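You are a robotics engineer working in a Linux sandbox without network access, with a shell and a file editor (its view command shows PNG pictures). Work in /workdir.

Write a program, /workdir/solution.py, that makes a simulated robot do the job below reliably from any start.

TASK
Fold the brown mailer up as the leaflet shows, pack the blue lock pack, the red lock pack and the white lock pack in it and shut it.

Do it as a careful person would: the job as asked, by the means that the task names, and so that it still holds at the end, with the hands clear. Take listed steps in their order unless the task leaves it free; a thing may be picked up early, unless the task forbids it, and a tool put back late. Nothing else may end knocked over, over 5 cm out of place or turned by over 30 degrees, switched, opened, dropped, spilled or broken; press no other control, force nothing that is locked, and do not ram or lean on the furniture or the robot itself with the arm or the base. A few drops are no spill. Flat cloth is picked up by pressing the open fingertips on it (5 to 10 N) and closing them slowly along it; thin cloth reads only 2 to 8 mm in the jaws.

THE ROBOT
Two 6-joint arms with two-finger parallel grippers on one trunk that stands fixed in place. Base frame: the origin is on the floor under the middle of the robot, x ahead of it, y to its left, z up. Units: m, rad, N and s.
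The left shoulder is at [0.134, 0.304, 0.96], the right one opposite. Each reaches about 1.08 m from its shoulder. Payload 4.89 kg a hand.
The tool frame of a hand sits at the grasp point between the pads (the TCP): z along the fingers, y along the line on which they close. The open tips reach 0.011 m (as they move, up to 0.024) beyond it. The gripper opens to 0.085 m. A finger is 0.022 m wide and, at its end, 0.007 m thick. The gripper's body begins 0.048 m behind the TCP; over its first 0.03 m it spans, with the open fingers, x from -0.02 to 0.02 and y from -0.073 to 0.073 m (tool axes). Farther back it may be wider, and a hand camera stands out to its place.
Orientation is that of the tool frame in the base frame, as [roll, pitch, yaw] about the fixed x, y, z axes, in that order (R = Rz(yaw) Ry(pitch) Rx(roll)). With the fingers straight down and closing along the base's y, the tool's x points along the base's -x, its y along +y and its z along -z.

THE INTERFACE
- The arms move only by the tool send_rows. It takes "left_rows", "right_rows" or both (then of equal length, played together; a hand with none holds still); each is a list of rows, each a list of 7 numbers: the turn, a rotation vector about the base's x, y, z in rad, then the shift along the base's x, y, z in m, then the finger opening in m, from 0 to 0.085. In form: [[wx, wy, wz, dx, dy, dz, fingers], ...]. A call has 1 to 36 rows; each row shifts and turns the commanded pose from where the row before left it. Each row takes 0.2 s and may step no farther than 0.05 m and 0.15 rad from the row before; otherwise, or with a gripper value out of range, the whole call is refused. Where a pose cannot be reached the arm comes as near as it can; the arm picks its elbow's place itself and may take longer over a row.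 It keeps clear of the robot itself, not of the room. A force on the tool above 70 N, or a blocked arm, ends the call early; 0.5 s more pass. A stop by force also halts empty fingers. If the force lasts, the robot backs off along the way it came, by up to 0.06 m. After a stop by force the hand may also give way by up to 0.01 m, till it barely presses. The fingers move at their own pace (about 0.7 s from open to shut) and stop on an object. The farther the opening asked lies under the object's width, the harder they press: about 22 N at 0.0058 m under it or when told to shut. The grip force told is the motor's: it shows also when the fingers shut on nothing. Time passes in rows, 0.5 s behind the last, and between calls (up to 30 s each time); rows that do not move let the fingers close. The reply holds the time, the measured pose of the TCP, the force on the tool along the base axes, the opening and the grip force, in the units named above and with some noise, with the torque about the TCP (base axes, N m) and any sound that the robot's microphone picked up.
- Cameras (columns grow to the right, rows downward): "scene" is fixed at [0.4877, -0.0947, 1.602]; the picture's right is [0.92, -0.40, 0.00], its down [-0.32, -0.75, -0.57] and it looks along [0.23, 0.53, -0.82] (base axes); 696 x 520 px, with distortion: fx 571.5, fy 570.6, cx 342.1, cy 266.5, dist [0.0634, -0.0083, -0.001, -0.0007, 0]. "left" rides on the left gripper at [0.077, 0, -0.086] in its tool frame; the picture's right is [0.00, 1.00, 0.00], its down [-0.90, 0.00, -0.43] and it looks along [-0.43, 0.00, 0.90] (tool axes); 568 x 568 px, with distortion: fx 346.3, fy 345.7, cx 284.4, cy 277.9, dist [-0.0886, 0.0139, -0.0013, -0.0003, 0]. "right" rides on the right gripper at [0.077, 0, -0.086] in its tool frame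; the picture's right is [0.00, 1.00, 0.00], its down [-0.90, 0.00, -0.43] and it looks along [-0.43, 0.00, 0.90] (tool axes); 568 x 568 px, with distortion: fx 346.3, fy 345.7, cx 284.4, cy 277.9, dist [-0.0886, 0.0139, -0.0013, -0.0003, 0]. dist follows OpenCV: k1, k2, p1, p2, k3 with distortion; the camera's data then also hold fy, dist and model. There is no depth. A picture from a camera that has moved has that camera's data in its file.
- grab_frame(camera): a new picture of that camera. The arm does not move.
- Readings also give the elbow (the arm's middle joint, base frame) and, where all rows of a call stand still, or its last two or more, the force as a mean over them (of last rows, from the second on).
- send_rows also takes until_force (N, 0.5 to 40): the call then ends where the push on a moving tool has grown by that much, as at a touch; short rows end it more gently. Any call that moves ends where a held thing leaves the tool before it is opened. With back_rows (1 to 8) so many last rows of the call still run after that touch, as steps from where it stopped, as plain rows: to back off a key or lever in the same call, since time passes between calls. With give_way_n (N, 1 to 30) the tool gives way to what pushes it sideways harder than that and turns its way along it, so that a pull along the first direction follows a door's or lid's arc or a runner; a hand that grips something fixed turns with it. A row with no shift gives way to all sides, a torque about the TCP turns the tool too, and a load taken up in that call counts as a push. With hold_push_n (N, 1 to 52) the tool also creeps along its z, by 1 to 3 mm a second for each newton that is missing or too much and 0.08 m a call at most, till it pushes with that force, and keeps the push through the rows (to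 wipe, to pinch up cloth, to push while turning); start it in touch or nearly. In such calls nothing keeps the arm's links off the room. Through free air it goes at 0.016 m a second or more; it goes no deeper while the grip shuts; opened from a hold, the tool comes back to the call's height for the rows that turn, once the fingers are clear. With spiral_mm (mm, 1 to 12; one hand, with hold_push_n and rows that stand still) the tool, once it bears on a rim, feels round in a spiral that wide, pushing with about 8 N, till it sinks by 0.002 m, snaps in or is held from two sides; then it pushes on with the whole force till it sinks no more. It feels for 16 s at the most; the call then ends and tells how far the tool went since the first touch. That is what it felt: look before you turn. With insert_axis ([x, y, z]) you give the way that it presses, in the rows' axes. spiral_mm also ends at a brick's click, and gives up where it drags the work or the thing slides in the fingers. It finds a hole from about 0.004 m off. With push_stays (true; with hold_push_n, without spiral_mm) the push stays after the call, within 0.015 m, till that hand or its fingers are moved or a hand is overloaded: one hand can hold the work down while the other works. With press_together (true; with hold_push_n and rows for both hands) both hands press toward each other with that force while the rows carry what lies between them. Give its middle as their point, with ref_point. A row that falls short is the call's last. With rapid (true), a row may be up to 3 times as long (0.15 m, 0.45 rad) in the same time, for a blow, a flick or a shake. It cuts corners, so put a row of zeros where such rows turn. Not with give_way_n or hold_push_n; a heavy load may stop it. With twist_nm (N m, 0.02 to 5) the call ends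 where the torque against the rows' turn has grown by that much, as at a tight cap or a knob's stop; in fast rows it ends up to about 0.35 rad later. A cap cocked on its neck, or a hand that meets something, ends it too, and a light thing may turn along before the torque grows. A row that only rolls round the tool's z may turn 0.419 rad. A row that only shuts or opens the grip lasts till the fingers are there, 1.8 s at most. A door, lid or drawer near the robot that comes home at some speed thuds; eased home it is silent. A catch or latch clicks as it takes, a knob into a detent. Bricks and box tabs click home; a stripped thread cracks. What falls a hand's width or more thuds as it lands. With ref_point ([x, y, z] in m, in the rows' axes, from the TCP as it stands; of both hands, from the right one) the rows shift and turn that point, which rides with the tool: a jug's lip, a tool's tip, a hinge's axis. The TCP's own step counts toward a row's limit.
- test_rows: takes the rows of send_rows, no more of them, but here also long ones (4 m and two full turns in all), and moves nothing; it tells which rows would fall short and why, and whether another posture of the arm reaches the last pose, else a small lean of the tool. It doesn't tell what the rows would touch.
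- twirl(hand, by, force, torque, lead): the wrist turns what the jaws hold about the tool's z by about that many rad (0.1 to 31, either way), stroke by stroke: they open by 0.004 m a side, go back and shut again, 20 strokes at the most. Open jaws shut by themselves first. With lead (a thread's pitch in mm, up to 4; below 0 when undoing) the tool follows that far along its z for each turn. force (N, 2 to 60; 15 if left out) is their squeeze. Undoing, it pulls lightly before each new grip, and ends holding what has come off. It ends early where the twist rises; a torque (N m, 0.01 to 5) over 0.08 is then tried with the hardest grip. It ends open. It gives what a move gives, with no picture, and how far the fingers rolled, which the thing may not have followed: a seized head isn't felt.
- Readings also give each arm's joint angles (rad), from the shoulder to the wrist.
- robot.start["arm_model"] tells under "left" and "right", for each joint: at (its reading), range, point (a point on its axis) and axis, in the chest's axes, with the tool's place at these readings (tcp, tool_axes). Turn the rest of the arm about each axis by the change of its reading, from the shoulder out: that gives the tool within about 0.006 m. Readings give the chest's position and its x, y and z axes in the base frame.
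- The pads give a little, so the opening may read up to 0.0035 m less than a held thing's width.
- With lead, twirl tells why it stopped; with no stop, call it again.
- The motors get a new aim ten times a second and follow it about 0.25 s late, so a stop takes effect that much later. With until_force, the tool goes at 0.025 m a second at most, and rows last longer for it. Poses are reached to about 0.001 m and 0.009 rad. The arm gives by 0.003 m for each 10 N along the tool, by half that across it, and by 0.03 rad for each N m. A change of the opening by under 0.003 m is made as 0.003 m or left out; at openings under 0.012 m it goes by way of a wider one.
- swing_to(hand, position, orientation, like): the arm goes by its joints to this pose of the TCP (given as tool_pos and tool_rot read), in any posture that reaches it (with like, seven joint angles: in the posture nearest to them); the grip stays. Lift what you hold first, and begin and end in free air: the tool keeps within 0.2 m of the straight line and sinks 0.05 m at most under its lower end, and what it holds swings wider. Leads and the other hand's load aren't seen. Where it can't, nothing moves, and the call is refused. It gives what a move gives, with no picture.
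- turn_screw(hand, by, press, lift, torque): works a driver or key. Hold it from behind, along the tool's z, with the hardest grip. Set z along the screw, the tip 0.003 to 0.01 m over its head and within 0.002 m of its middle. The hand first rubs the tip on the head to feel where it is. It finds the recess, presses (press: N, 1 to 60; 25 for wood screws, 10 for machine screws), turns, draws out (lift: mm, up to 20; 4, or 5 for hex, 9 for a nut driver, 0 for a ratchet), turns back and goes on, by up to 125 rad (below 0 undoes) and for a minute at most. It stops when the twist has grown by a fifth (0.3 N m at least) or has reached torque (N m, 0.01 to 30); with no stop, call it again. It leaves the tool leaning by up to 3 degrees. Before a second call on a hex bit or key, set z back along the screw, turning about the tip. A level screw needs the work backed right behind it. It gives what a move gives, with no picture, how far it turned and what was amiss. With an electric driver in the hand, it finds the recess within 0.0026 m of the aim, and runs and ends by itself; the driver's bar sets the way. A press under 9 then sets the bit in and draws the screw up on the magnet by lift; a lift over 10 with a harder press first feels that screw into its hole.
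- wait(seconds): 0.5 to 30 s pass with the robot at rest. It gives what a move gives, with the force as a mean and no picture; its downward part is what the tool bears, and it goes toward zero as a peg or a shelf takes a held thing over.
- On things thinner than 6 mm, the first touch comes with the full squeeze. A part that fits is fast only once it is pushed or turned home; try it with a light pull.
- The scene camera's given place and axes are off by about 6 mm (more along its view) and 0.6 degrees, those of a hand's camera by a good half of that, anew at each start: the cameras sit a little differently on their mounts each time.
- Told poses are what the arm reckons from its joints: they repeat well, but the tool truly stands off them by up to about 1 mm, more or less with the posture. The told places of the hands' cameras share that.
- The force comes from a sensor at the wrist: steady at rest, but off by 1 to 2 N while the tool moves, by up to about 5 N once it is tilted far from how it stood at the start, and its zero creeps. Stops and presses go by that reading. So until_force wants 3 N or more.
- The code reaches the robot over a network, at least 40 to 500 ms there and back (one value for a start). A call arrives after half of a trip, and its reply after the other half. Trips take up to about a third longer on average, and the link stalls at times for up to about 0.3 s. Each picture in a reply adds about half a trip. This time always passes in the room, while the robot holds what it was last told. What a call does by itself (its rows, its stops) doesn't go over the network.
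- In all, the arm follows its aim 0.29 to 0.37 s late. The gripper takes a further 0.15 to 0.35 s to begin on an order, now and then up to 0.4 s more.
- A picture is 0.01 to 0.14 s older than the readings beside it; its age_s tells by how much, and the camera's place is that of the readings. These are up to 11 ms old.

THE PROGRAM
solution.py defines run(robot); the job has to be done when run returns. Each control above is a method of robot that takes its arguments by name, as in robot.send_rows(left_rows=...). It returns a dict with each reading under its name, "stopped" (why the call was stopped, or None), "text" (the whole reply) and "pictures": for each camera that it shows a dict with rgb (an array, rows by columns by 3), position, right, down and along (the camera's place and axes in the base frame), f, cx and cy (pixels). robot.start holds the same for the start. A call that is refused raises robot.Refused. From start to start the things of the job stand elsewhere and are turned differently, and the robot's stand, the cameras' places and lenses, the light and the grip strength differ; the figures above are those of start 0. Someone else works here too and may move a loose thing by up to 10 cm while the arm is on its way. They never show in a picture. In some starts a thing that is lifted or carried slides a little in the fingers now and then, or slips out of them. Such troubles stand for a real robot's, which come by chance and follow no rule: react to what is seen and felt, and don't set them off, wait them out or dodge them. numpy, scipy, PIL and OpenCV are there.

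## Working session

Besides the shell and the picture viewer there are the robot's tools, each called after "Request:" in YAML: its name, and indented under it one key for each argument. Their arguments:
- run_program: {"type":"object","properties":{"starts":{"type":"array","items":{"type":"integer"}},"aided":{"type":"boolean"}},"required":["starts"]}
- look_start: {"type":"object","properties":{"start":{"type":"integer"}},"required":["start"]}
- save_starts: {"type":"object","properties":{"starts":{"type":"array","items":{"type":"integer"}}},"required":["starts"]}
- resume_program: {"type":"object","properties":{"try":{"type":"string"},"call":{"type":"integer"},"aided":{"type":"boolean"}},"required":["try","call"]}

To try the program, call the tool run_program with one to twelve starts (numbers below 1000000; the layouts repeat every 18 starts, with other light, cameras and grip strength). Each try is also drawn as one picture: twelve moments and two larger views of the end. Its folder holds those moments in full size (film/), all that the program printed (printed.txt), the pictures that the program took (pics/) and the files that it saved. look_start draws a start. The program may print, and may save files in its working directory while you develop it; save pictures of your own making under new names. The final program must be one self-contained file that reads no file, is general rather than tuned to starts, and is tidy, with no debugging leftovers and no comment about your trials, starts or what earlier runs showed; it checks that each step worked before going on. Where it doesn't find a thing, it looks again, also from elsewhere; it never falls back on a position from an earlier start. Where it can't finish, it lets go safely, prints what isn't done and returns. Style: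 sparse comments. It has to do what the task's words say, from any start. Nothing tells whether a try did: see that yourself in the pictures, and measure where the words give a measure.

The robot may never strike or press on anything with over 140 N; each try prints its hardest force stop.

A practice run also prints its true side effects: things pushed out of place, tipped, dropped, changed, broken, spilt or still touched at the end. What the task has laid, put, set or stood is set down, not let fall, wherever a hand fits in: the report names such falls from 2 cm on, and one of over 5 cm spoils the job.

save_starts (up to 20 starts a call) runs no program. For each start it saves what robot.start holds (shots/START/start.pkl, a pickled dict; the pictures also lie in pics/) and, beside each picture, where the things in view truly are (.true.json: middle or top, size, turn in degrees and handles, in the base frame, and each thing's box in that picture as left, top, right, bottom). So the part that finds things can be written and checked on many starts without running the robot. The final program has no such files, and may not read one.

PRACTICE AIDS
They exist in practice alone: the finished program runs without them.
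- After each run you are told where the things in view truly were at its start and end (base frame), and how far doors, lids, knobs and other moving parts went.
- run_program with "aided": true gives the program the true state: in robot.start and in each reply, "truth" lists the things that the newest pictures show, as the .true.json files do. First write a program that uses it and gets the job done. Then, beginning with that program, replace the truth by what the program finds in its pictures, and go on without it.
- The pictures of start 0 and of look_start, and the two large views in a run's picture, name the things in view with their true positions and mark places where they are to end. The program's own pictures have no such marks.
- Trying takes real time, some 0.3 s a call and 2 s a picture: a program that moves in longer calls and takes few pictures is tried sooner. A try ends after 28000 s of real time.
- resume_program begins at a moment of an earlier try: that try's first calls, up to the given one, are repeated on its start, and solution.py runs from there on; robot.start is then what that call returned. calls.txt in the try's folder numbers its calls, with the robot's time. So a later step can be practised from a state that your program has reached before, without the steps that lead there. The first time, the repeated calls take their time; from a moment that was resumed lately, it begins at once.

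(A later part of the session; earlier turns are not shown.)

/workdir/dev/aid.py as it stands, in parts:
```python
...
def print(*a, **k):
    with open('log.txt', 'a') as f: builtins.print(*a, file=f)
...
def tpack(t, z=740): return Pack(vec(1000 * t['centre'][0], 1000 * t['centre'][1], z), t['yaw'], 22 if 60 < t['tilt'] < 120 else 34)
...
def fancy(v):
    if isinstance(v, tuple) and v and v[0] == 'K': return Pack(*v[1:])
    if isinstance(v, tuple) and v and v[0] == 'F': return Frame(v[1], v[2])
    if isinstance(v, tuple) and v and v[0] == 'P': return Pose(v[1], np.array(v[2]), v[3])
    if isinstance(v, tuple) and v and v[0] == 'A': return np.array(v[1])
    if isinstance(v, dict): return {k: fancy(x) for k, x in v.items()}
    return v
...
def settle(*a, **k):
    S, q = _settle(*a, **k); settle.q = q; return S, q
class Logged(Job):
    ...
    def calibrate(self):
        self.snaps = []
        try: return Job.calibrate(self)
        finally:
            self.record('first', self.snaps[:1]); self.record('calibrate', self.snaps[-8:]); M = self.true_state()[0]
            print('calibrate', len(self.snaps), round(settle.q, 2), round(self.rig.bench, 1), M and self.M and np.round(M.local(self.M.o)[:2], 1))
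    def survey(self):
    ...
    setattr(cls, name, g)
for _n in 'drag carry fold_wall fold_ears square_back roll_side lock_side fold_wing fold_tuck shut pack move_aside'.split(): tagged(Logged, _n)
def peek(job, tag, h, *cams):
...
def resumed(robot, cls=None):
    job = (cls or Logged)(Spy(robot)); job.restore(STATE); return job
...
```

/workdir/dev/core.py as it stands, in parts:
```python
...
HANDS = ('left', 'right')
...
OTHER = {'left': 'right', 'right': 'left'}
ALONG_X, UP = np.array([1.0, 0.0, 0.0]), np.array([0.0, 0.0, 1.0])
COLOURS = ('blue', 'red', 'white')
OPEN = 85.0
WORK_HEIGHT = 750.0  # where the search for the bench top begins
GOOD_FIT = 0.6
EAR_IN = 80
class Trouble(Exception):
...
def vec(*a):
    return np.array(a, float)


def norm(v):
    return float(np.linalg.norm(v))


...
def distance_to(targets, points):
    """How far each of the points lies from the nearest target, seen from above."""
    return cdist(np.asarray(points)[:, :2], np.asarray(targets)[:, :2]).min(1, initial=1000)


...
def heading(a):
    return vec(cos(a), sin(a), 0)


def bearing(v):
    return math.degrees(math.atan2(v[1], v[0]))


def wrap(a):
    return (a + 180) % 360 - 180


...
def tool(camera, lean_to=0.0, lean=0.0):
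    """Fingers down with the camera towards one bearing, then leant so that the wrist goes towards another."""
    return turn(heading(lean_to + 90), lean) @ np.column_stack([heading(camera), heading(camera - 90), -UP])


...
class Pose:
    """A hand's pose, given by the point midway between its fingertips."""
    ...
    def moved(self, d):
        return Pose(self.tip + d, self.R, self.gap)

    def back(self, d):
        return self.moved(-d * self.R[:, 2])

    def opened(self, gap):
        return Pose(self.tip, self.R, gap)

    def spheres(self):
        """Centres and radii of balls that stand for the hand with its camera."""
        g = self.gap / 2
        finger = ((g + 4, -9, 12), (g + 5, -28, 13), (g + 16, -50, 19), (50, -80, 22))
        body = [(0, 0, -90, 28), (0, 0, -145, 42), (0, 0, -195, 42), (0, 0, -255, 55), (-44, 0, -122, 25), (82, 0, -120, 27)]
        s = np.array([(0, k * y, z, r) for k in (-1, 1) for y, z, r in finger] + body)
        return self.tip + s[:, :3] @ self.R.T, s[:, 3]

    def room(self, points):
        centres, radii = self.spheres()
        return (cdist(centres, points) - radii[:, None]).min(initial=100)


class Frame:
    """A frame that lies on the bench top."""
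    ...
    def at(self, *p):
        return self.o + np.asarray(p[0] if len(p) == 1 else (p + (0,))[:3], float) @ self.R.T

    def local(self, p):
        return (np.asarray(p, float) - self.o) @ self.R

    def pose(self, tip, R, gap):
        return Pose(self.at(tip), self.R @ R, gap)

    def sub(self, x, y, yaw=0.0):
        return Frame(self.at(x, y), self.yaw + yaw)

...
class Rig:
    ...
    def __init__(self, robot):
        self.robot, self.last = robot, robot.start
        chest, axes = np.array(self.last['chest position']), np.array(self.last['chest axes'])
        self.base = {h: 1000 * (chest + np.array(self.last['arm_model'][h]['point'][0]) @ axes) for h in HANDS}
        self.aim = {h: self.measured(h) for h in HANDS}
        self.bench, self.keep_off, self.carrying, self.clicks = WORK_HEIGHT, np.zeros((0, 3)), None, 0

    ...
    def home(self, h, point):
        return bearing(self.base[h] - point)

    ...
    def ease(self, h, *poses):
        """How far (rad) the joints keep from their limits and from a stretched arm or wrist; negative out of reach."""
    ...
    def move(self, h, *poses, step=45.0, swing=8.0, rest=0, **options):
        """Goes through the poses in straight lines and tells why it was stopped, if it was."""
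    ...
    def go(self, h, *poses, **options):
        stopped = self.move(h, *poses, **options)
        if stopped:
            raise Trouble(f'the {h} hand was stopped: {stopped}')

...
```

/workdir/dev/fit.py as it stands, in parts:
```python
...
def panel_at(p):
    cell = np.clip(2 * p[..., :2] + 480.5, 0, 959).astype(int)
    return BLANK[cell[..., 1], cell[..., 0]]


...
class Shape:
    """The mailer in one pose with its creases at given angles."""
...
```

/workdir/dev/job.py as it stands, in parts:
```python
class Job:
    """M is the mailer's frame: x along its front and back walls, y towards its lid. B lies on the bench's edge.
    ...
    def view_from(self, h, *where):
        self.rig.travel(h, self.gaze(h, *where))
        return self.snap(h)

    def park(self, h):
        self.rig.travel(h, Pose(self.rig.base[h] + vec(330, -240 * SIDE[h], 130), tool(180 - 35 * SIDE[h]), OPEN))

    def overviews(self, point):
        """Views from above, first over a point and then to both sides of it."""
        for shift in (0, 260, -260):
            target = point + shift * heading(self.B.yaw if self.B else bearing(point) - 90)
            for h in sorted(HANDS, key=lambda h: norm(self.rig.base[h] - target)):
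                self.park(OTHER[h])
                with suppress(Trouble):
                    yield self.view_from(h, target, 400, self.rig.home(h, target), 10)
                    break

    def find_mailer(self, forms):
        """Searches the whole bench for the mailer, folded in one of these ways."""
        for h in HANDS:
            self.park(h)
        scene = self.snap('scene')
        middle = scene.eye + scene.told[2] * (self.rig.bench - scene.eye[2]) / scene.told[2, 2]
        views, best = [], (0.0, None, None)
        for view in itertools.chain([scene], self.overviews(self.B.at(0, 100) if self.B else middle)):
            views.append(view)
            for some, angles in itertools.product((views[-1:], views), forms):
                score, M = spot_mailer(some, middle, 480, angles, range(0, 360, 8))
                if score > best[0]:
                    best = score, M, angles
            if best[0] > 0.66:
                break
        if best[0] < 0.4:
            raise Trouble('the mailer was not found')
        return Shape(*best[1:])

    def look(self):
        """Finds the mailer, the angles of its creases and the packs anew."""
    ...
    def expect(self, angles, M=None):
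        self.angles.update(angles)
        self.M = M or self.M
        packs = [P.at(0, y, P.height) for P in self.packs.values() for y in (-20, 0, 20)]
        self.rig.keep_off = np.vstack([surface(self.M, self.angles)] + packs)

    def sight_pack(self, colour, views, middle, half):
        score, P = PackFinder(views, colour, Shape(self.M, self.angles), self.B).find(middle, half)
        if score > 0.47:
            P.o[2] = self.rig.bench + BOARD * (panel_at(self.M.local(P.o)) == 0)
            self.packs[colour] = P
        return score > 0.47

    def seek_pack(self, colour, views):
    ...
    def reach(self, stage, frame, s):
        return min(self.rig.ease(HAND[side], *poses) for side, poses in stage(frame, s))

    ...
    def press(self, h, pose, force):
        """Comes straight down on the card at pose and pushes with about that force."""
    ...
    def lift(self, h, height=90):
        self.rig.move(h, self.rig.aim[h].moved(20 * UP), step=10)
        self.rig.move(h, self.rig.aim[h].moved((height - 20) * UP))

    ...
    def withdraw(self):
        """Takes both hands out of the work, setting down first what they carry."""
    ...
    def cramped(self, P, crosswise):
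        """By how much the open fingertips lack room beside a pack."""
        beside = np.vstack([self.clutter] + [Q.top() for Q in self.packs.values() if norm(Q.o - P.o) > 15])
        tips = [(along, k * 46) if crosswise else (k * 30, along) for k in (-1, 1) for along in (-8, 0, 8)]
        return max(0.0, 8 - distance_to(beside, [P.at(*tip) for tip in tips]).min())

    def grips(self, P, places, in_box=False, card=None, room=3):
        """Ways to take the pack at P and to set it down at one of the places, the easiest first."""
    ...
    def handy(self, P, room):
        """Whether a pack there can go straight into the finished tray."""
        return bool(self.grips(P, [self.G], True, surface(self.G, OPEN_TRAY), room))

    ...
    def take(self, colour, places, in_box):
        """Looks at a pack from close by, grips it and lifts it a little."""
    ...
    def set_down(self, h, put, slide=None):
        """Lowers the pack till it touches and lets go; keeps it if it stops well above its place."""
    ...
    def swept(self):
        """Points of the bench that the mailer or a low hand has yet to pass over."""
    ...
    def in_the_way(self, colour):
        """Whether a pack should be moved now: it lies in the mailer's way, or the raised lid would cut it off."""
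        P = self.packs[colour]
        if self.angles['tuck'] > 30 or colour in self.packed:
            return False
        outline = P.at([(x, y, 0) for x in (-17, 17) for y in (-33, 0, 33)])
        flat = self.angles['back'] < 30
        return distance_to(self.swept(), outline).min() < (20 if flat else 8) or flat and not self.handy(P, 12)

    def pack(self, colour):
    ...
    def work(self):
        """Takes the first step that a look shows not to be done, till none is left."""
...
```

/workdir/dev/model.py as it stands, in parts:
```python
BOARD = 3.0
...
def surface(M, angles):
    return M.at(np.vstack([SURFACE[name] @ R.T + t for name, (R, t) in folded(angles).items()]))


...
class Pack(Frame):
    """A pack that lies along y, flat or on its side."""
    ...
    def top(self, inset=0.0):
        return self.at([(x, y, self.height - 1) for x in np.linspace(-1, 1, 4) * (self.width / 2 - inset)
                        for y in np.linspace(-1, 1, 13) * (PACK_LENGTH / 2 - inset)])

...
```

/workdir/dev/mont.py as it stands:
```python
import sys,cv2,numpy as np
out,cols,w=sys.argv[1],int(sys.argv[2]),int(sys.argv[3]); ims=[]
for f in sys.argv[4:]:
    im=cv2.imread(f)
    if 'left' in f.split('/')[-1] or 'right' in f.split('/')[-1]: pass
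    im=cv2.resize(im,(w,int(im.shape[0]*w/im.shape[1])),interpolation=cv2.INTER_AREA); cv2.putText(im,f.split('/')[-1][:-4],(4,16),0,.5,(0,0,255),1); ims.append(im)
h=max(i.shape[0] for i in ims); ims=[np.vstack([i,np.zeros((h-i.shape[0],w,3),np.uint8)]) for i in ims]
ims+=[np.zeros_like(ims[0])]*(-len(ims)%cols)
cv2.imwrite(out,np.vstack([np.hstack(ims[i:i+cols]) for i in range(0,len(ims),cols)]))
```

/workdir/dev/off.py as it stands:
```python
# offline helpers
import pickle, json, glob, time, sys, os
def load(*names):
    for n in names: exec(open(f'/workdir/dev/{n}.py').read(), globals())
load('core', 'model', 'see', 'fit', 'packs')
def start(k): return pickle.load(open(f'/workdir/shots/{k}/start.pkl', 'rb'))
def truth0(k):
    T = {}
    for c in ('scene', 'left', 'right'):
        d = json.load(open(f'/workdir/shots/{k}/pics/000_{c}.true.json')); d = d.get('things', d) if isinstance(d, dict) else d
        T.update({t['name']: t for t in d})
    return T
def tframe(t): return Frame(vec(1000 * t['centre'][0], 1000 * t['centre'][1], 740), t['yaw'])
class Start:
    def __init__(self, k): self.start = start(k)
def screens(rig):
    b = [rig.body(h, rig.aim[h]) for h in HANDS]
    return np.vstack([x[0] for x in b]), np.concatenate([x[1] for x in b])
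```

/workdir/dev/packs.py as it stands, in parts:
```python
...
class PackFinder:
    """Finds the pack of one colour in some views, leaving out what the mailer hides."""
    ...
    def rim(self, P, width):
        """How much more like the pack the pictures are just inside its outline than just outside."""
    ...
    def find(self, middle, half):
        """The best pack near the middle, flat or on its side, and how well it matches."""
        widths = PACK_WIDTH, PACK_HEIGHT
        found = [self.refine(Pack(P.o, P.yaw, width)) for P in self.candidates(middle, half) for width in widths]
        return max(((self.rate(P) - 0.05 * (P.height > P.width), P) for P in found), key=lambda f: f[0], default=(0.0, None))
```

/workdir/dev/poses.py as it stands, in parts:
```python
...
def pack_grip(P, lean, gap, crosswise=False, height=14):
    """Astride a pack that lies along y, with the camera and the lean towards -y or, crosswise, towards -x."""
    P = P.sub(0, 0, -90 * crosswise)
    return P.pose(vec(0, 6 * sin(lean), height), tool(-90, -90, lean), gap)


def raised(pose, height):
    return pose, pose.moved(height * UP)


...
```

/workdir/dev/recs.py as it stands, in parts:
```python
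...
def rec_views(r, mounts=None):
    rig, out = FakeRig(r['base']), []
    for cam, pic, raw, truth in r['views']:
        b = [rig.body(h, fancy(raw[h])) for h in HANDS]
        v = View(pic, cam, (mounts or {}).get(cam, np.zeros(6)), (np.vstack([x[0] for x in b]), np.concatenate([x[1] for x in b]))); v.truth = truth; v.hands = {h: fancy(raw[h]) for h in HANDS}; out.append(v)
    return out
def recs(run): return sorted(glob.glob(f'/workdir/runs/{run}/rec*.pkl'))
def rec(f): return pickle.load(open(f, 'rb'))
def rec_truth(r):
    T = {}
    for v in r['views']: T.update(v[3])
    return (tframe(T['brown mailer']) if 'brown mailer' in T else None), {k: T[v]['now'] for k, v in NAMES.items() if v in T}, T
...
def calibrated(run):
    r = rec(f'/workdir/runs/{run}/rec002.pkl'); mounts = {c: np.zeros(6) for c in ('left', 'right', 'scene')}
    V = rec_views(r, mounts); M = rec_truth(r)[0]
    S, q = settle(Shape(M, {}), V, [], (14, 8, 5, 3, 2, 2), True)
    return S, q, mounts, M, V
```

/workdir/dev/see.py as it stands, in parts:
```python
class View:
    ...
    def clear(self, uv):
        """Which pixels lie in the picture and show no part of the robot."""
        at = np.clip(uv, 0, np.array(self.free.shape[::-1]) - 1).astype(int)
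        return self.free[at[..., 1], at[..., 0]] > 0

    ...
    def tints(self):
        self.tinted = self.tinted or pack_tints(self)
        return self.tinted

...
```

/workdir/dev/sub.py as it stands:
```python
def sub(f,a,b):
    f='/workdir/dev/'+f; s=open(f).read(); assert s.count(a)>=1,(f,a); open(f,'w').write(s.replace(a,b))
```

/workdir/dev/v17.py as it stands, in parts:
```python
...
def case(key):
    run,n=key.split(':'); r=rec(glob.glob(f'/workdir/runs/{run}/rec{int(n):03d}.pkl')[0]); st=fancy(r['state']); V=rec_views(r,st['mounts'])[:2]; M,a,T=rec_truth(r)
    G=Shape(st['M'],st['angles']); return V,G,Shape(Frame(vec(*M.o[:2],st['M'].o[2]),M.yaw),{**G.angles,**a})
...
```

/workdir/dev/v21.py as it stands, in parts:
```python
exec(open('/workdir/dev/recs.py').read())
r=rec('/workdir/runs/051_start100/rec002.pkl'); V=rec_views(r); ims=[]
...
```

View /workdir/dev/m0.png

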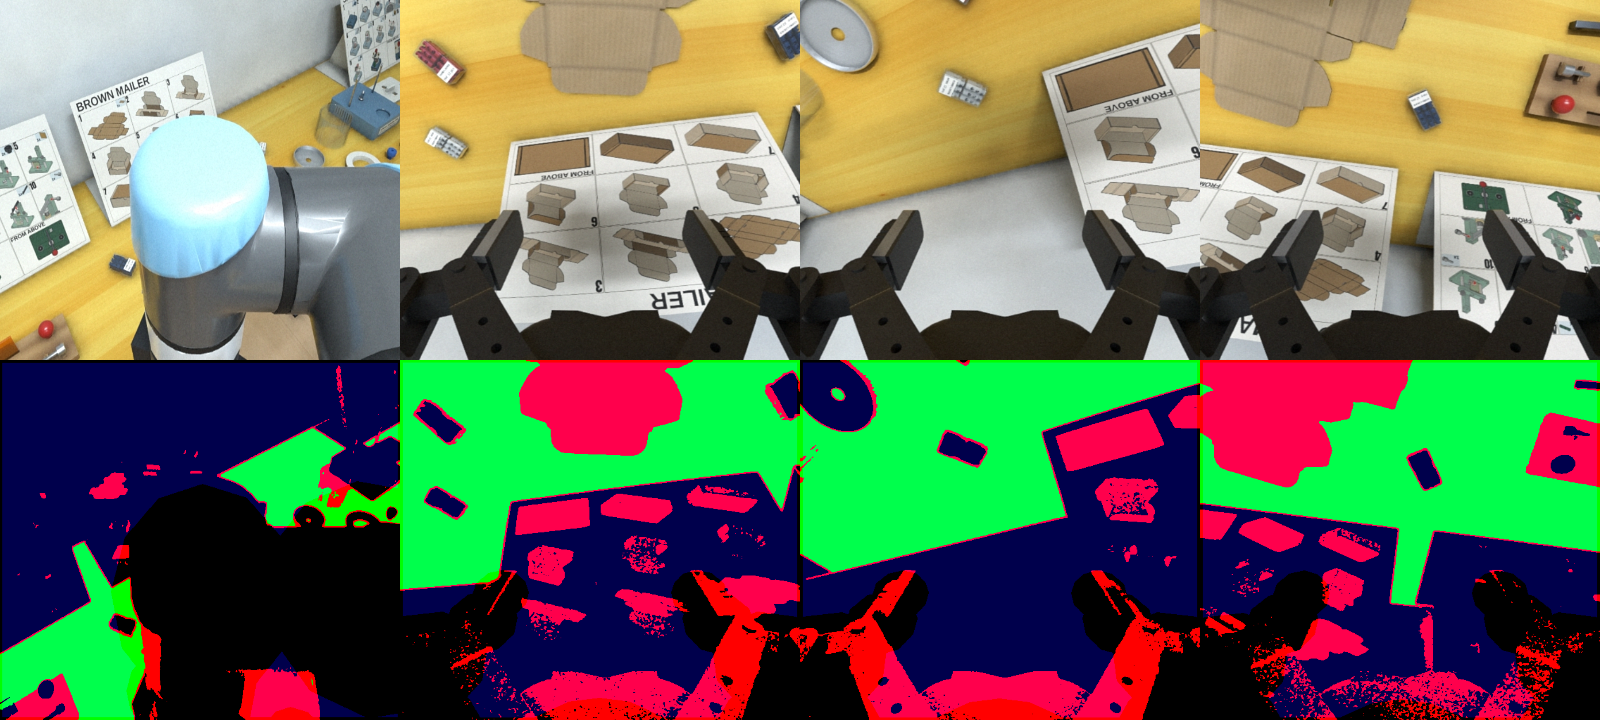

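```bash
cd /workdir/dev && export OMP_NUM_THREADS=1 OPENBLAS_NUM_THREADS=1; cat > v22.py <<'E'
exec(open('/workdir/dev/recs.py').read())
import json
out=[]
for d in sorted(glob.glob('/workdir/runs/05[01]_*')+glob.glob('/workdir/runs/04[7]_*')+glob.glob('/workdir/runs/03[68]_*')):
    j=json.load(open(d+'/pics/000_scene.json')); e=1000*np.array(j['position']); a=np.array(j['along']); m=e+a*(750-e[2])/a[2]
    try: M=rec_truth(rec(d+'/rec002.pkl'))[0]; c=M.at(0,60)
    except Exception as x: continue
    out.append((norm(m[:2]),wrap(bearing(m)-bearing(c)),norm(c[:2]),norm((m-c)[:2]),norm((760*heading(bearing(m))-c)[:2])))
print(len(out)); print(np.round(np.percentile(out,[0,10,50,90,100],axis=0)))
r=rec('/workdir/runs/051_start103/rec006.pkl'); st=fancy(r['state'])
class R:
    start=start(0); Refused=Exception
job=Job(R()); job.rig.base=r['base']; job.rig.bench=st.pop('bench'); job.rig.aim=st.pop('aim'); vars(job).update(st); job.locked=set(); job.expect({})
P=job.packs['blue']; print(np.round(P.o),P.yaw,P.width,np.round(job.B.local(P.o)),job.cramped(P,False),job.cramped(P,True), job.in_the_way('blue'), distance_to(job.swept(),[P.o]))
for cw in (False,True):
  for h in HANDS:
    for flip in (0,180):
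        print(cw,h,flip,round(wrap(job.rig.home(h,P.o)-(P.yaw+flip-90-90*cw))),[round(job.rig.ease(h,t.back(80),*raised(t,35)),2) for t in (pack_grip(P.sub(0,0,flip),l,52,cw) for l in (12,22,32,42,52))])
E
python3 v22.py
```

```text
46
[[731. -15. 774.  53.  63.]
 [772. -13. 797.  94.  91.]
 [837.  -9. 843. 141. 155.]
 [885.   1. 872. 207. 210.]
 [975.   9. 877. 232. 225.]]
[1044.   48.  740.] 115.0 34.0 [-371.  129.    0.] 0.0 0.0 True [155.53491614]
False left 0 134 [-1.0, -1.0, -1.0, -1.0, -1.0]
False left 180 -46 [-1.0, -1.0, -1.0, -1.0, -1.0]
False right 0 -180 [-1.0, -1.0, -1.0, -1.0, -1.0]
False right 180 0 [-1.0, -1.0, -1.0, -1.0, -1.0]
True left 0 -136 [-1.0, -1.0, -1.0, -1.0, -1.0]
True left 180 44 [-1.0, -1.0, -1.0, -1.0, -1.0]
True right 0 -90 [-1.0, -1.0, -1.0, -1.0, -1.0]
True right 180 90 [-1.0, -1.0, -1.0, -1.0, -1.0]
```

```bash
cd /workdir/dev && ls /workdir/runs/051_start103/pics | grep png | tr '\n' ' '; python3 mont.py m1.png 3 480 $(ls /workdir/runs/051_start103/pics/*.png | tail -14 | head -3)
```

```text
000_left.png 000_right.png 000_scene.png 004_scene.png 007_left.png 009_left.png 012_left.png 014_left.png 018_right.png 021_right.png 024_right.png 026_right.png 031_left.png 035_right.png 040_right.png 042_right.png 050_left.png 051_right.png 055_left.png 059_left.png 060_right.png 061_left.png 063_right.png 064_left.png 065_right.png 066_left.png 068_right.png 
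```

```bash
cd /workdir/dev && export OMP_NUM_THREADS=1 OPENBLAS_NUM_THREADS=1; cat >> v22.py <<'E'
print(job.rig.base,{h:round(norm((job.rig.base[h]-P.o)[:2])) for h in HANDS})
print({k:(np.round(1000*np.array(v['centre'])),v['yaw']) for k,v in r['truth'].items() if 'pack' in k})
for l in (0,12,22,32,42,52,62,72):
    t=Pose(P.at(0,0,14),tool(job.rig.home('right',P.o),job.rig.home('right',P.o),l),52); t2=Pose(P.at(0,0,14),tool(job.rig.home('left',P.o),job.rig.home('left',P.o),l),52)
    print(l,round(job.rig.ease('right',t),2),round(job.rig.ease('left',t2),2))
for d in sorted(glob.glob('/workdir/runs/05[01]_*')): 
    b=rec(d+'/rec001.pkl')['base']; print(d[-6:],np.round(b['left']),np.round(b['right']),end=';')
E
python3 v22.py | tail -12; python3 mont.py m1.png 3 480 /workdir/runs/051_start103/pics/{040_right,042_right,050_left}.png
```

```text
True right 180 90 [-1.0, -1.0, -1.0, -1.0, -1.0]
{'left': array([ 60.084, 419.988, 960.   ]), 'right': array([  59.916, -420.012,  960.   ])} {'left': 1052, 'right': 1090}
{'blue lock pack': (array([1044.,   48.,  751.]), 116.0), 'red lock pack': (array([ 596., -307.,  751.]), 130.0), 'white lock pack': (array([ 737., -522.,  751.]), -144.0)}
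0 -1.0 -1.0
12 -1.0 -1.0
22 -1.0 -1.0
32 -1.0 -1.0
42 -1.0 0.27
52 -1.0 0.39
62 -1.0 0.4
72 -1.0 0.31
tart57 [ 60. 420. 960.] [  60. -420.  960.];tart59 [ 60. 420. 960.] [  60. -420.  960.];tart62 [ 60. 420. 960.] [  60. -420.  960.];tart64 [ 60. 420. 960.] [  60. -420.  960.];tart66 [ 60. 420. 960.] [  60. -420.  960.];tart67 [ 60. 420. 960.] [  60. -420.  960.];tart68 [ 60. 420. 960.] [  60. -420.  960.];tart71 [ 60. 420. 960.] [  60. -420.  960.];tart72 [ 60. 420. 960.] [  60. -420.  960.];tart73 [ 60. 420. 960.] [  60. -420.  960.];tart78 [ 60. 420. 960.] [  60. -420.  960.];tart88 [ 60. 420. 960.] [  60. -420.  960.];art100 [ 60. 420. 960.] [  60. -420.  960.];art101 [ 60. 420. 960.] [  60. -420.  960.];art103 [ 60. 420. 960.] [  60. -420.  960.];art104 [ 60. 420. 960.] [  60. -420.  960.];art105 [ 60. 420. 960.] [  60. -420.  960.];art107 [ 60. 420. 960.] [  60. -420.  960.];tart91 [ 60. 420. 960.] [  60. -420.  960.];tart92 [ 60. 420. 960.] [  60. -420.  960.];tart95 [ 60. 420. 960.] [  60. -420.  960.];tart97 [ 60. 420. 960.] [  60. -420.  960.];tart98 [ 60. 420. 960.] [  60. -420.  960.];tart99 [ 60. 420. 960.] [  60. -420.  960.];
```

View /workdir/dev/m1.png

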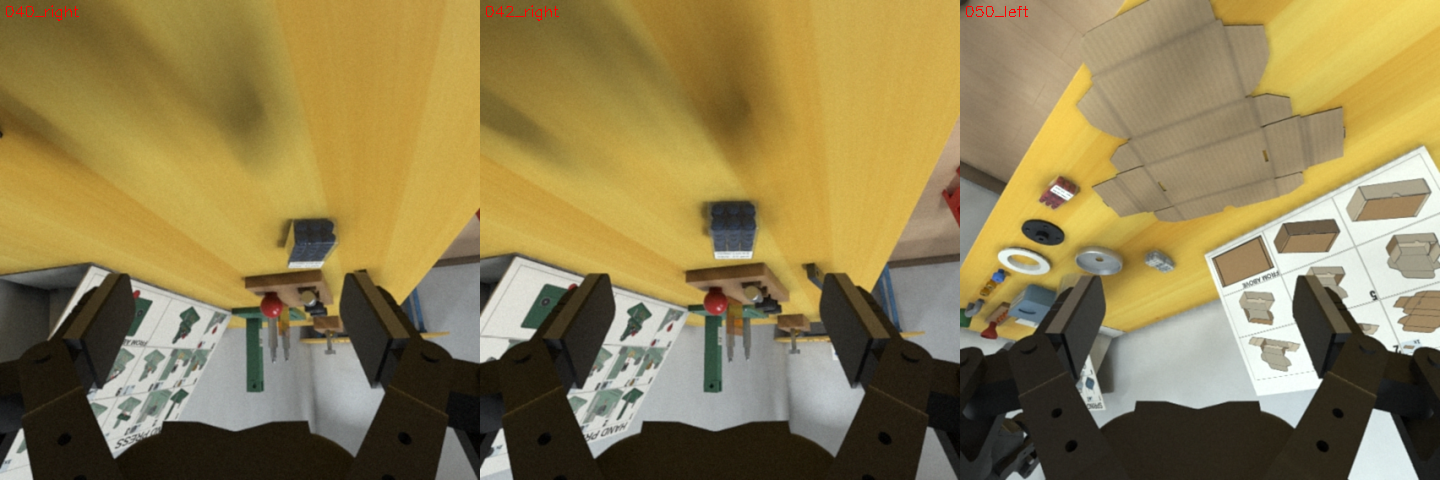

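```bash
cd /workdir/dev && grep -H "left the tool" /workdir/runs/03[68]_start*/log.txt /workdir/runs/04[7]_start*/log.txt | grep "^[^ ]*:[a-z]" | sed -e 's/.workdir.runs.//; s/.log.txt//' | cut -c1-150 | head; for k in 68:444 78:391; do s=${k%:*}; n=${k#*:}; grep -E "^ *($((n-2))|$((n-1))|$n)[ :.]" /workdir/runs/050_start$s/calls.txt | cut -c1-160; done; grep -c . /workdir/runs/051_start95/log.txt; sed -n 1,16p /workdir/runs/051_start95/log.txt | cut -c1-150; grep -n "def move_aside" -A14 job.py
```

```text
036_start20:move the white pack out of the way: the left hand was stopped on its way: stopped in row 16 (left hand): the held thing left the tool; the
038_start40:pack the white lock pack: the left hand was stopped on its way: stopped in row 11 (left hand): the held thing left the tool; the commanded
442 1240.0 s send_rows
443 1241.4 s send_rows
444 1242.9 s send_rows
389 992.9 s send_rows
390 994.1 s send_rows
391 996.0 s send_rows
34
calibrate 9 0.94 740.8 [-0.1 -0.4]
edge 574.4 -90.01 [-390, -390, -350, -350, -350] 0 -1 -1
   [35] row 6 (left hand): touch; the commanded pose now l
[41 t=108 r4] move_aside blue: B[  0. 145.] 13 off(-0,-0,-0) q[0.95] 
   [44] red not sighted within 45 in 1 views
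   [44] red not sighted within 150 in 1 views
   [44] red not sighted within 480 in 1 views
move the red pack out of the way: the red pack is not in the fingers
   [60] red found 76 mm away
[60 t=159 r8] move_aside red: B[  0. 145.] 13 off(0,0,-0) q[0.96] 
   [68] row 6 (left hand): touch; the commanded pose now l
[74 t=189 r9] move_aside red: B[  0. 145.] 13 off(0,0,0) q[0.96] 
[93 t=231 r10] drag: B[-13.  65.] 72 off(14,21,-8) q[0.9] 
[110 t=268 r11] drag: B[-1. 38.] 91 off(3,1,1) q[0.86] 
[137 t=347 r12] fold_wall 1 158: B[ 0. 39.] 92 off(0,-1,0) q[0.84] ba=92 li=-24 Lbe=-38 Rbe=-37
[162 t=414 r13] fold_wall -1 158: B[-1. 39.] 91 off(1,1,-0) q[0.89] fr=91 ba=82 Lfe=-35 Rfe=-33
562:    def move_aside(self, colour, avoid):
563-        """Sets a pack on the nearest bare place that is clear of the points to avoid and in easy reach."""
564-        spots, others = self.spots, [P.o for c, P in self.packs.items() if c != colour]
565-        spots = spots[(distance_to(avoid, spots) > 68) & (distance_to(others, spots) > 95) & (self.B.local(spots)[:, 1] < 310)]
566-        for spot in spots[np.argsort(np.linalg.norm(spots - self.packs[colour].o, axis=1))][::4]:
567-            places = [place for place in (Frame(spot, self.B.yaw + a) for a in (0, 45, -45, 90, -90)) if self.handy(place, 22)]
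568-            if self.grips(self.packs[colour], places):
569-                if self.set_down(*self.take(colour, places, False)):
570-                    self.handled = None
571-                    return
572-                break
573-        raise Trouble(f'there is no room for the {colour} pack')
574-
575-    def take(self, colour, places, in_box):
576-        """Looks at a pack from close by, grips it and lifts it a little."""
```

```bash
cd /workdir/dev && export OMP_NUM_THREADS=1 OPENBLAS_NUM_THREADS=1; cat > v23.py <<'E'
exec(open('/workdir/dev/recs.py').read())
ims=[]
for key in sys.argv[1:]:
    run,n=key.split(':'); r=rec(f'/workdir/runs/{run}/rec{int(n):03d}.pkl'); st=fancy(r['state']); V=rec_views(r,st['mounts']); c=r['colour']; v=V[0]
    t=[x.truth[c+' lock pack'] for x in V if c+' lock pack' in x.truth]; F=PackFinder(V,c,Shape(st['M'],st['angles']),st['B']); s,P=F.find(st['packs'][c].o,45)
    print(key,c,'belief',np.round(st['packs'][c].o),'true',t and np.round(tpack(t[0]).o),'found',s,P and np.round(P.o), t and (F.top(tpack(t[0])),F.rim(tpack(t[0]),9)))
    T=v.tints(); ims.append(np.hstack([v.picture['rgb'][...,::-1],(255*np.dstack([T['blue'],T['white'],T['red']])*(.4+.6*v.free[...,None])).astype(np.uint8)]))
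cv2.imwrite('m0.png',np.vstack(ims))
E
python3 v23.py 051_start95:5
```

```text
051_start95:5 red belief [690. 119. 741.] true [691. 117. 740.] found 0.45302090588115185 [689. 118. 741.] ((np.float64(1.0), np.float64(0.6718107759952545)), np.float64(0.646596280196832))
```

View /workdir/dev/m0.png

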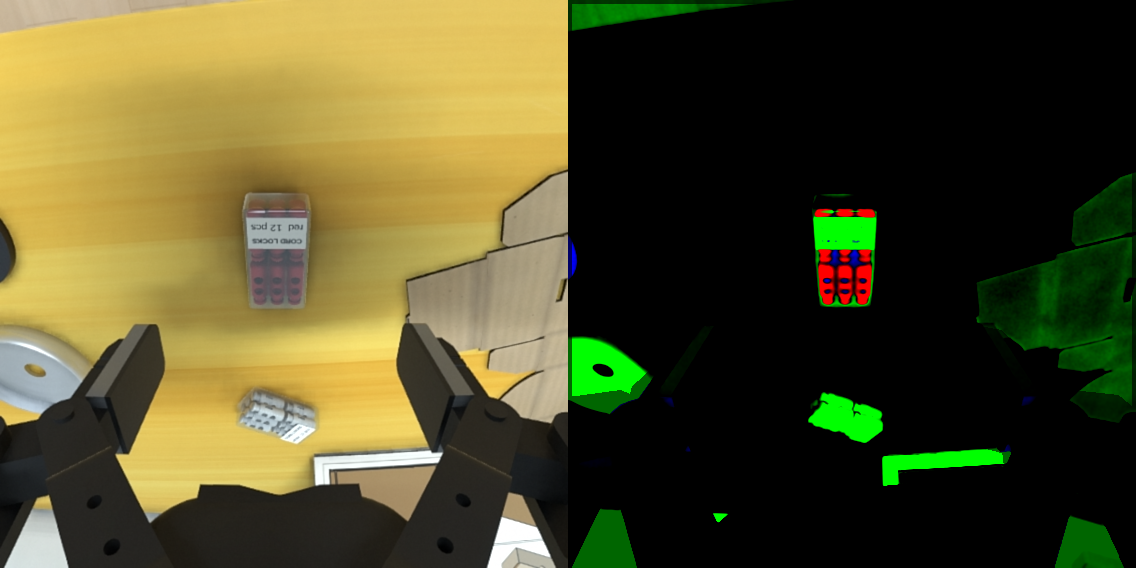

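```bash
cd /workdir/dev && python3 - <<'E'
from sub import sub
J='job.py'
sub(J, """        if score > 0.47:
            P.o[2] = self.rig.bench + BOARD * (panel_at(self.M.local(P.o)) == 0)
            self.packs[colour] = P
        return score > 0.47
""", """        expected = P and colour in self.packs and norm(P.o - self.packs[colour].o) < 8
        if score < (0.3 if expected else 0.47):
            return False
        P.o[2] = self.rig.bench + BOARD * (panel_at(self.M.local(P.o)) == 0)
        self.packs[colour] = P
        return True
""")
sub(J, """    def overviews(self, point):
""", """    def overviews(self, point, distance=400):
""")
sub(J, "yield self.view_from(h, target, 400, self.rig.home(h, target), 10)", "yield self.view_from(h, target, distance, self.rig.home(h, target), 10)")
sub(J, """        middle = scene.eye + scene.told[2] * (self.rig.bench - scene.eye[2]) / scene.told[2, 2]
        views, best = [], (0.0, None, None)
        for view in itertools.chain([scene], self.overviews(self.B.at(0, 100) if self.B else middle)):
""", """        watched = scene.eye + scene.told[2] * (self.rig.bench - scene.eye[2]) / scene.told[2, 2]
        middle = self.B.at(0, 120) if self.B else EASY_REACH * heading(bearing(watched)) + self.rig.bench * UP
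        views, best = [], (0.0, None, None)
        for view in itertools.chain([scene], self.overviews(middle, 500)):
""")
sub('core.py', """WORK_HEIGHT = 750.0  # where the search for the bench top begins
""", """WORK_HEIGHT, EASY_REACH = 750.0, 800.0  # where the search for the work begins
""")
s = open(J).read()
i, j = s.index("    def move_aside("), s.index("    def take(")
s = s[:i] + '''    def free_spots(self, colour, avoid):
        spots, others = self.spots, [P.o for c, P in self.packs.items() if c != colour]
        return spots[(distance_to(avoid, spots) > 68) & (distance_to(others, spots) > 95) & (self.B.local(spots)[:, 1] < 310)]

    def move_aside(self, colour, avoid):
        """Sets a pack on the nearest bare place that is clear of the points to avoid and in easy reach."""
        P, spots = self.packs[colour], self.free_spots(colour, avoid)
        for spot in spots[np.argsort(distance_to([P.o], spots))][::4] if self.grips(P, [P]) else []:
            places = [Frame(spot, self.B.yaw + a) for a in (0, 45, -45, 90, -90)]
            places = [place for place in places if self.handy(place, 22)]
            if self.grips(P, places):
                if not self.set_down(*self.take(colour, places, False)):
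                    raise Trouble(f'there is no room for the {colour} pack')
                self.handled = None
                return
        self.draw_near(colour)

    def draw_near(self, colour):
        """Slides a pack that cannot be gripped towards the arms and into the open, with the shut fingertips on its top."""
        rig, P, card, plans = self.rig, self.packs[colour], surface(self.M, self.angles), []
        spots = self.free_spots(colour, card)
        spots = spots[(distance_to([P.o], spots) < 110) & (self.B.local(spots)[:, 1] > 70)]
        for goal in spots[np.argsort(distance_to(list(rig.base.values()), spots))][:1]:
            for h, lean, roll in itertools.product(HANDS, (0, 20, 35, 47, 58), (0, 90, -90, 135, -135)):
                home = rig.home(h, P.o)
                way = [Pose(vec(*p[:2], P.o[2] + P.height), tool(home + roll, home, lean), 0) for p in (P.o, goal)]
                centres, radii = way[0].spheres()
                if (centres[:, 2] - radii).min() > rig.bench + 10 and min(pose.room(card) for pose in way) > 3:
                    plans.append((min(0.3, rig.ease(h, *raised(way[0], 50), *raised(way[1], 90))) - lean / 500, h, way))
        merit, h, way = max(plans, key=lambda plan: plan[0], default=(-1, None, None))
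        if merit < -0.1:
            raise Trouble(f'the {colour} pack is out of reach')
        self.park(OTHER[h])
        self.handled = colour
        self.press(h, way[0], 7)
        rig.go(h, rig.aim[h].moved(way[1].tip - way[0].tip), step=8, rest=3)
        self.lift(h)

''' + s[j:]
open(J,'w').write(s)
sub('aid.py', "shut pack move_aside'", "shut pack move_aside draw_near'")
sub('aid.py', "round(settle.q, 2)", "round(getattr(settle, 'q', 0), 2)")
E
cat res.sh; cat s6.py; cat > s7.py <<'E'
def run(robot):
    job = resumed(robot); job.tries.clear()
    try:
        for _ in range(3):
            if not job.in_the_way('blue'): break
            try: job.move_aside('blue', job.swept())
            except Trouble as t: print('T', t); job.withdraw()
            job.look(); P = job.packs['blue']; print(np.round(P.o), round(P.yaw), np.round(job.B.local(P.o)))
    except Trouble as t: print('FAILED', t)
E
./res.sh 051_start103 40 s7.py
```

```text
#!/bin/bash
# res.sh RUN CALL snippet.py [more files before the harness]
cd /workdir/dev; f=$(ls ../runs/$1*/state$(printf %04d $2).pkl); sn=$3; shift 3
python3 - $f > /tmp/state.py <<'P'
import sys,base64,zlib
print('import zlib\nSTATE = pickle.loads(zlib.decompress(base64.b64decode(%r)))' % base64.b64encode(zlib.compress(open(sys.argv[1],'rb').read())))
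P
./mk.sh core.py model.py see.py fit.py packs.py poses.py job.py "$@" aid.py /tmp/state.py $sn
WATCH = ('front', 'back', ('outer', 1), ('top', 1), ('inner', 1), ('front ear', 1), ('back ear', 1))
def run(robot):
    job = resumed(robot); rig = job.rig; go = rig.go; n = [0]
    def g(h, *poses, **o):
        go(h, *poses, **{**o, 'rest': max(2, o.get('rest', 0))})
        if h == 'right': peek(job, f'{job.robot.calls} {np.round(job.M.local(poses[-1].tip))}', h, 'left', 'scene'); print('      tilt', job.robot.fresh.get('brown mailer', {}).get('tilt'))
    rig.go = g
    job.park = lambda h: rig.travel(h, job.gaze(h, job.M.at(60, 0, 25), 330, job.B.yaw - 90 - 50, 50))
    try: job.roll_side(1)
    except Trouble as t: print(t)
```

Request:
resume_program:
  try: "051_start103"
  call: 40
  aided: true

```text
start 103: the program ran to its end; ended at 159 s after 18 calls; force stops 0; side effects: none; picture: runs/052_start103/film.png
truly, at the start (base frame, m): brown mailer middle [0.84, -0.271, 0.741], turned 22.0 degrees; blue lock pack middle [1.009, -0.033, 0.751], turned 115.0 degrees; brown mailer inside top [0.838, -0.268, 0.743], turned 22.0 degrees; red lock pack middle [0.596, -0.307, 0.751], turned 130.0 degrees; white lock pack middle [0.737, -0.522, 0.751], turned -144.0 degrees; brown mailer tuck flap middle [0.764, -0.083, 0.741], turned to -0.0 degrees (shut 90.0, open 0.0); brown mailer left lid wing middle [0.701, -0.177, 0.741], turned to 0.0 degrees (shut 90.0, open 0.0); brown mailer lid middle [0.788, -0.143, 0.741], turned to -0.0 degrees (shut 90.0, open 0.0); black rotor middle [0.518, -0.426, 0.749], turned -123.0 degrees; white baffle ring middle [0.429, -0.528, 0.746], turned -135.0 degrees; brown mailer right lid wing middle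 [0.875, -0.108, 0.741], turned to 0.0 degrees (shut 90.0, open 0.0); brown mailer left back ear middle [0.717, -0.247, 0.741], turned to 0.0 degrees (shut 90.0, open 0.0); brown mailer back wall middle [0.813, -0.206, 0.741], turned to -0.0 degrees (shut 90.0, open 0.0); round metal liner middle [0.602, -0.525, 0.748], turned -135.0 degrees; clear drum middle [0.521, -0.649, 0.78], turned -135.0 degrees; brown mailer right back ear middle [0.911, -0.169, 0.741], turned to 0.0 degrees (shut 90.0, open 0.0)
truly, at the end (base frame, m): brown mailer middle [0.84, -0.271, 0.741], turned 22.0 degrees; blue lock pack middle [0.945, 0.023, 0.751], turned 116.0 degrees; brown mailer inside top [0.838, -0.268, 0.743], turned 22.0 degrees; red lock pack middle [0.596, -0.307, 0.751], turned 130.0 degrees; white lock pack middle [0.737, -0.522, 0.751], turned -144.0 degrees; clear drum middle [0.521, -0.649, 0.78], turned -135.0 degrees; brown mailer right lid wing middle [0.875, -0.108, 0.741], turned to 0.0 degrees (shut 90.0, open 0.0); pivot pin middle [1.175, 0.144, 0.77], turned 45.0 degrees; spring separator base middle [0.392, -0.774, 0.815], turned -135.0 degrees; brown mailer tuck flap middle [0.764, -0.083, 0.741], turned to -0.0 degrees (shut 90.0, open 0.0); red lever ball middle [1.211, 0.104, 0.773], turned 45.0 degrees; white baffle ring middle [0.429, -0.528, 0.746], turned -135.0 degrees; brown mailer right back ear middle [0.911, -0.169, 0.741], turned to 0.0 degrees (shut 90.0, open 0.0); steel press lever middle [1.154, 0.236, 0.755], turned 143.0 degrees; brown mailer lid middle [0.788, -0.143, 0.741], turned to -0.0 degrees (shut 90.0, open 0.0); black thumb nut middle [1.225, 0.189, 0.766], turned 45.0 degrees
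truly, parts that move: brown mailer tuck flap turns from 90 (shut) to 0 (open) degrees: -0 at the start, -0 to -0 on the way, -0 at the end; brown mailer left lid wing turns from 90 (shut) to 0 (open) degrees: 0 at the start, 0 to 0 on the way, 0 at the end; brown mailer lid turns from 90 (shut) to 0 (open) degrees: -0 at the start, -0 to -0 on the way, -0 at the end; brown mailer right lid wing turns from 90 (shut) to 0 (open) degrees: 0 at the start, 0 to 0 on the way, 0 at the end; brown mailer left back ear turns from 90 (shut) to 0 (open) degrees: 0 at the start, 0 to 0 on the way, 0 at the end; brown mailer back wall turns from 90 (shut) to 0 (open) degrees: -0 at the start, -0 to -0 on the way, -0 at the end; brown mailer right back ear turns from 90 (shut) to 0 (open) degrees: 0 at the start, 0 to 0 on the way, 0 at the end; brown mailer left inner wall turns from 90 (shut) to 0 (open) degrees: 0 at the start, 0 to 0 on the way, 0 at the end
```

```bash
cd /workdir/dev && cat ../runs/052_start103/log.txt | cut -c1-160; export OMP_NUM_THREADS=1 OPENBLAS_NUM_THREADS=1; cat > v24.py <<'E'
# which pack places around the recorded ones have no plan at all
exec(open('/workdir/dev/recs.py').read())
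class R:
    start=start(0); Refused=Exception
class Planned(Exception): pass
def mk(run):
    r=rec(f'/workdir/runs/{run}/rec003.pkl'); st=fancy(r['state'])
    job=Job(R()); job.rig.base=r['base']; job.rig.bench=st.pop('bench'); job.rig.aim=st.pop('aim'); vars(job).update(st); job.locked=set(); job.expect({})
    def stop(tag):
        def f(*a): raise Planned(tag)
        return f
    job.take=stop('take'); job.press=stop('slide'); job.park=lambda h: None
    return job
rng=np.random.default_rng(0)
for run in sys.argv[1:]:
    job=mk(run); out=Counter(); bad=[]
    for c in COLOURS:
        P0=job.packs[c]
        for a in range(0,360,45):
            P=job.packs[c]=Pack(P0.o+95*heading(a),P0.yaw)
            if job.B.local(P.o)[1]<35 or distance_to(np.vstack([surface(job.M,{}),job.clutter]+[Q.top() for k,Q in job.packs.items() if k!=c]),P.top()).min()<4: continue
            if not job.in_the_way(c): out['stay']+=1; continue
            try: job.move_aside(c,job.swept())
            except Planned as p: out[str(p)]+=1
            except Trouble as t: out['none']+=1; bad.append((c,np.round(job.B.local(P.o)[:2]),round(min(norm((b-P.o)[:2]) for b in job.rig.base.values()))))
        job.packs[c]=P0
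    print(run,dict(out),bad,flush=True)
E
(python3 v24.py 051_start103 051_start91 051_start92 & python3 v24.py 051_start101 051_start104 051_start97; wait) 2>&1 | cut -c1-300
```

```text
   [58] blue found 102 mm away
[58 t=158 r6] move_aside blue: B[ -0. 211.] 157 off(-0,-0,-0) q[0.93] 
[945.  24. 740.] 115 [-283.   76.    0.]
051_start103 {'none': 2, 'slide': 5, 'stay': 3, 'take': 4} [('blue', array([-355.,  229.]), 1113), ('blue', array([-287.,  256.]), 1065)]
051_start91 {'none': 2, 'slide': 1, 'stay': 3, 'take': 4} [('blue', array([-315.,  263.]), 1114), ('blue', array([-248.,  291.]), 1068)]
051_start92 {'stay': 10, 'take': 1} []
051_start101 {'take': 11, 'stay': 5} []
051_start104 {'slide': 2, 'take': 7, 'stay': 5} []
051_start97 {'stay': 8, 'take': 2} []
```

```bash
cd /workdir/dev && export OMP_NUM_THREADS=1 OPENBLAS_NUM_THREADS=1; cat > v25.py <<'E'
sys_argv=__import__('sys').argv; sys_argv[1:]=[]
exec(open('/workdir/dev/v24.py').read())
job=mk('051_start103'); rig=job.rig
for xy in ((-355,229),(-287,256)):
    P=job.packs['blue']=Pack(job.B.at(*xy),115); spots=job.free_spots('blue',surface(job.M,{})); print(np.round(np.sort(distance_to([P.o],spots))[:6]), [round(norm((b-P.o)[:2])) for b in rig.base.values()])
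    for h in HANDS:
      for roll in (0,90,-90,135,-135,160):
        home=rig.home(h,P.o); o=[]
        for lean in (47,58,66,74):
            p=Pose(P.at(0,0,22),tool(home+roll,home,lean),0); c,r=p.spheres(); o.append((round(rig.ease(h,*raised(p,50)),2),round((c[:,2]-r).min()-rig.bench)))
        if max(o)[0]>-1: print(h,roll,o)
E
python3 v25.py | sed 's/np.float64//g'
```

```text
[13. 15. 19. 20. 25. 27.] [1138, 1113]
[ 3.  9. 12. 12. 15. 15.] [1141, 1064]
right 0 [((0.26), 16), ((0.34), -11), ((0.32), -31), ((0.2), -51)]
right 90 [((0.26), 13), ((0.34), 0), ((0.32), -13), ((0.2), -26)]
right -90 [((0.26), 13), ((0.34), 0), ((0.32), -13), ((0.2), -26)]
right 135 [((0.26), 14), ((0.34), 12), ((0.32), 0), ((0.2), -12)]
right -135 [((0.26), 14), ((0.34), 12), ((0.32), 0), ((0.2), -12)]
right 160 [((0.08), 15), ((0.1), 14), ((0.12), 9), ((0.14), -9)]
```

```bash
cd /workdir/dev && export OMP_NUM_THREADS=1 OPENBLAS_NUM_THREADS=1; cat > v25.py <<'E'
sys_argv=__import__('sys').argv; sys_argv[1:]=[]
exec(open('/workdir/dev/v24.py').read())
job=mk('051_start103'); rig=job.rig
for xy in ((-287,256),):
    P=job.packs['blue']=Pack(job.B.at(*xy),115); card=surface(job.M,{}); spots=job.free_spots('blue',card); spots=spots[distance_to([P.o],spots)<110]
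    goal=spots[np.argsort(distance_to(list(rig.base.values()), spots))][0]; print(np.round(job.B.local(goal)), [round(norm((b-goal)[:2])) for b in rig.base.values()])
    h='right'; home=rig.home(h,P.o); way=[Pose(vec(*p[:2],762),tool(home,home,47),0) for p in (P.o,goal)]; print([rig.ease(h,*raised(w,90)) for w in way],[w.room(card) for w in way])
E
python3 v25.py | sed 's/np.float64//g'
```

```text
[-380.  208.    0.] [1128, 1128]
[(0.2586409088156247), -1.0] [(17.2224001285511), (73.04331949239553)]
```

```bash
cd /workdir/dev && export OMP_NUM_THREADS=1 OPENBLAS_NUM_THREADS=1; python3 - <<'E'
from sub import sub
sub('core.py', ".min(1, initial=1000)", ".min(1, initial=np.inf)")
J='job.py'
sub(J, """    def free_spots(self, colour, avoid):
        spots, others = self.spots, [P.o for c, P in self.packs.items() if c != colour]
        return spots[(distance_to(avoid, spots) > 68) & (distance_to(others, spots) > 95) & (self.B.local(spots)[:, 1] < 310)]
""", """    def free_spots(self, colour, avoid, room):
        spots, others = self.spots, [P.o for c, P in self.packs.items() if c != colour]
        return spots[(distance_to(avoid, spots) > room) & (distance_to(others, spots) > 95) & (self.B.local(spots)[:, 1] < 310)]
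""")
sub(J, "self.free_spots(colour, avoid)\n", "self.free_spots(colour, avoid, 68)\n")
sub(J, "self.free_spots(colour, card)\n", "self.free_spots(colour, card, 50)\n")
sub(J, '''        """Whether a pack should be moved now: it lies in the mailer's way, or the raised lid would cut it off."""''',
 '''        """Whether a pack should be moved now: it lies in the mailer's way, or the raised lid might cut it off."""''')
sub(J, """        return distance_to(self.swept(), outline).min() < (20 if flat else 8) or flat and not self.handy(P, 12)
""", """        if distance_to(self.swept(), outline).min() < (20 if flat else 8):
            return True
        return flat and self.tries[f'move the {colour} pack out of the way'] < 4 and not self.handy(P, 12)
""")
E
sed -i "s/job.locked=set();/job.locked=set(); job.tries=Counter();/" v24.py
(python3 v24.py 051_start103 051_start91 050_start67 & python3 v24.py 051_start101 051_start104 050_start73; wait) 2>&1 | cut -c1-300
```

```text
051_start103 {'none': 1, 'slide': 6, 'stay': 3, 'take': 4} [('blue', array([-355.,  229.]), 1113)]
051_start91 {'none': 1, 'slide': 2, 'stay': 3, 'take': 4} [('blue', array([-315.,  263.]), 1114)]
051_start101 {'take': 11, 'stay': 5} []
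050_start67 {'none': 1, 'slide': 6, 'stay': 4, 'take': 3} [('blue', array([-355.,  229.]), 1112)]
051_start104 {'slide': 2, 'take': 7, 'stay': 5} []
050_start73 {'none': 1, 'slide': 2, 'stay': 3, 'take': 4} [('blue', array([-317.,  264.]), 1114)]
```

```bash
cd /workdir/dev
grep "pack\|wing" ../runs/051_start97/log.txt | cut -c1-130; cat > s8.py <<'E'
DROP = ('white', 78)
def run(robot):
    job = resumed(robot); rig = job.rig; go = rig.go; armed = [True]
    def g(h, *poses, **o):
        if armed[0] and job.handled == DROP[0] and o.get('step') == 25:
            armed[0] = False; a = poses[0]; x = job.M.local(a.tip)[0]
            go(h, a, a.moved((DROP[1] - x) * job.M.R[:, 0]), **o); rig.carrying = None
            go(h, rig.aim[h].opened(42), rest=4); rig.aim[h] = rig.aim[h].opened(28); rig.move(h, rest=4); rig.carrying = h
            raise Trouble('forced slip')
        go(h, *poses, **o)
    rig.go = g; look = job.look
    def l():
        try: look()
        finally:
            for c in COLOURS:
                t = job.robot.fresh.get(c + ' lock pack')
                if t: print('     ', c, np.round(job.M.local(1000 * np.array(t['centre']))), round(wrap(t['yaw'] - job.M.yaw)), t['tilt'], '| belief', np.round(job.M.local(job.packs[c].o)), round(wrap(job.packs[c].yaw - job.M.yaw)), job.packs[c].width)
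    job.look = l
    try: job.work(); builtins.print('DONE')
    except Trouble as t: job.withdraw(); builtins.print('FAILED', t)
E
ls ../runs/051_start97/state04* ../runs/051_start97/state03*
```

```text
[322 t=820 r15] fold_wing 1 163: B[41. 59.] -2 off(1,-2,-2) q[0.88] Rw=95
[369 t=931 r17] fold_wing -1 163: B[40. 60.] -2 off(-0,0,-0) q[0.89] Lw=94
[386 t=978 r18] pack blue: B[40. 60.] -2 off(-0,0,-0) q[0.88]  b[-38.   4.]
[403 t=1026 r19] pack red: B[40. 60.] -2 off(-0,-0,0) q[0.85] Lt=85 Li=104 ERR Li=85+19 b[-51.   5.] r[-2.  6.]
[420 t=1076 r20] pack white: B[40. 60.] -2 off(0,0,0) q[0.84]  ERR Li=85+19 b[-51.   5.] r[-6.  7.] w[43.  4.]
../runs/051_start97/state0322.pkl
../runs/051_start97/state0345.pkl
../runs/051_start97/state0369.pkl
../runs/051_start97/state0386.pkl
../runs/051_start97/state0403.pkl
../runs/051_start97/state0420.pkl
../runs/051_start97/state0454.pkl
```

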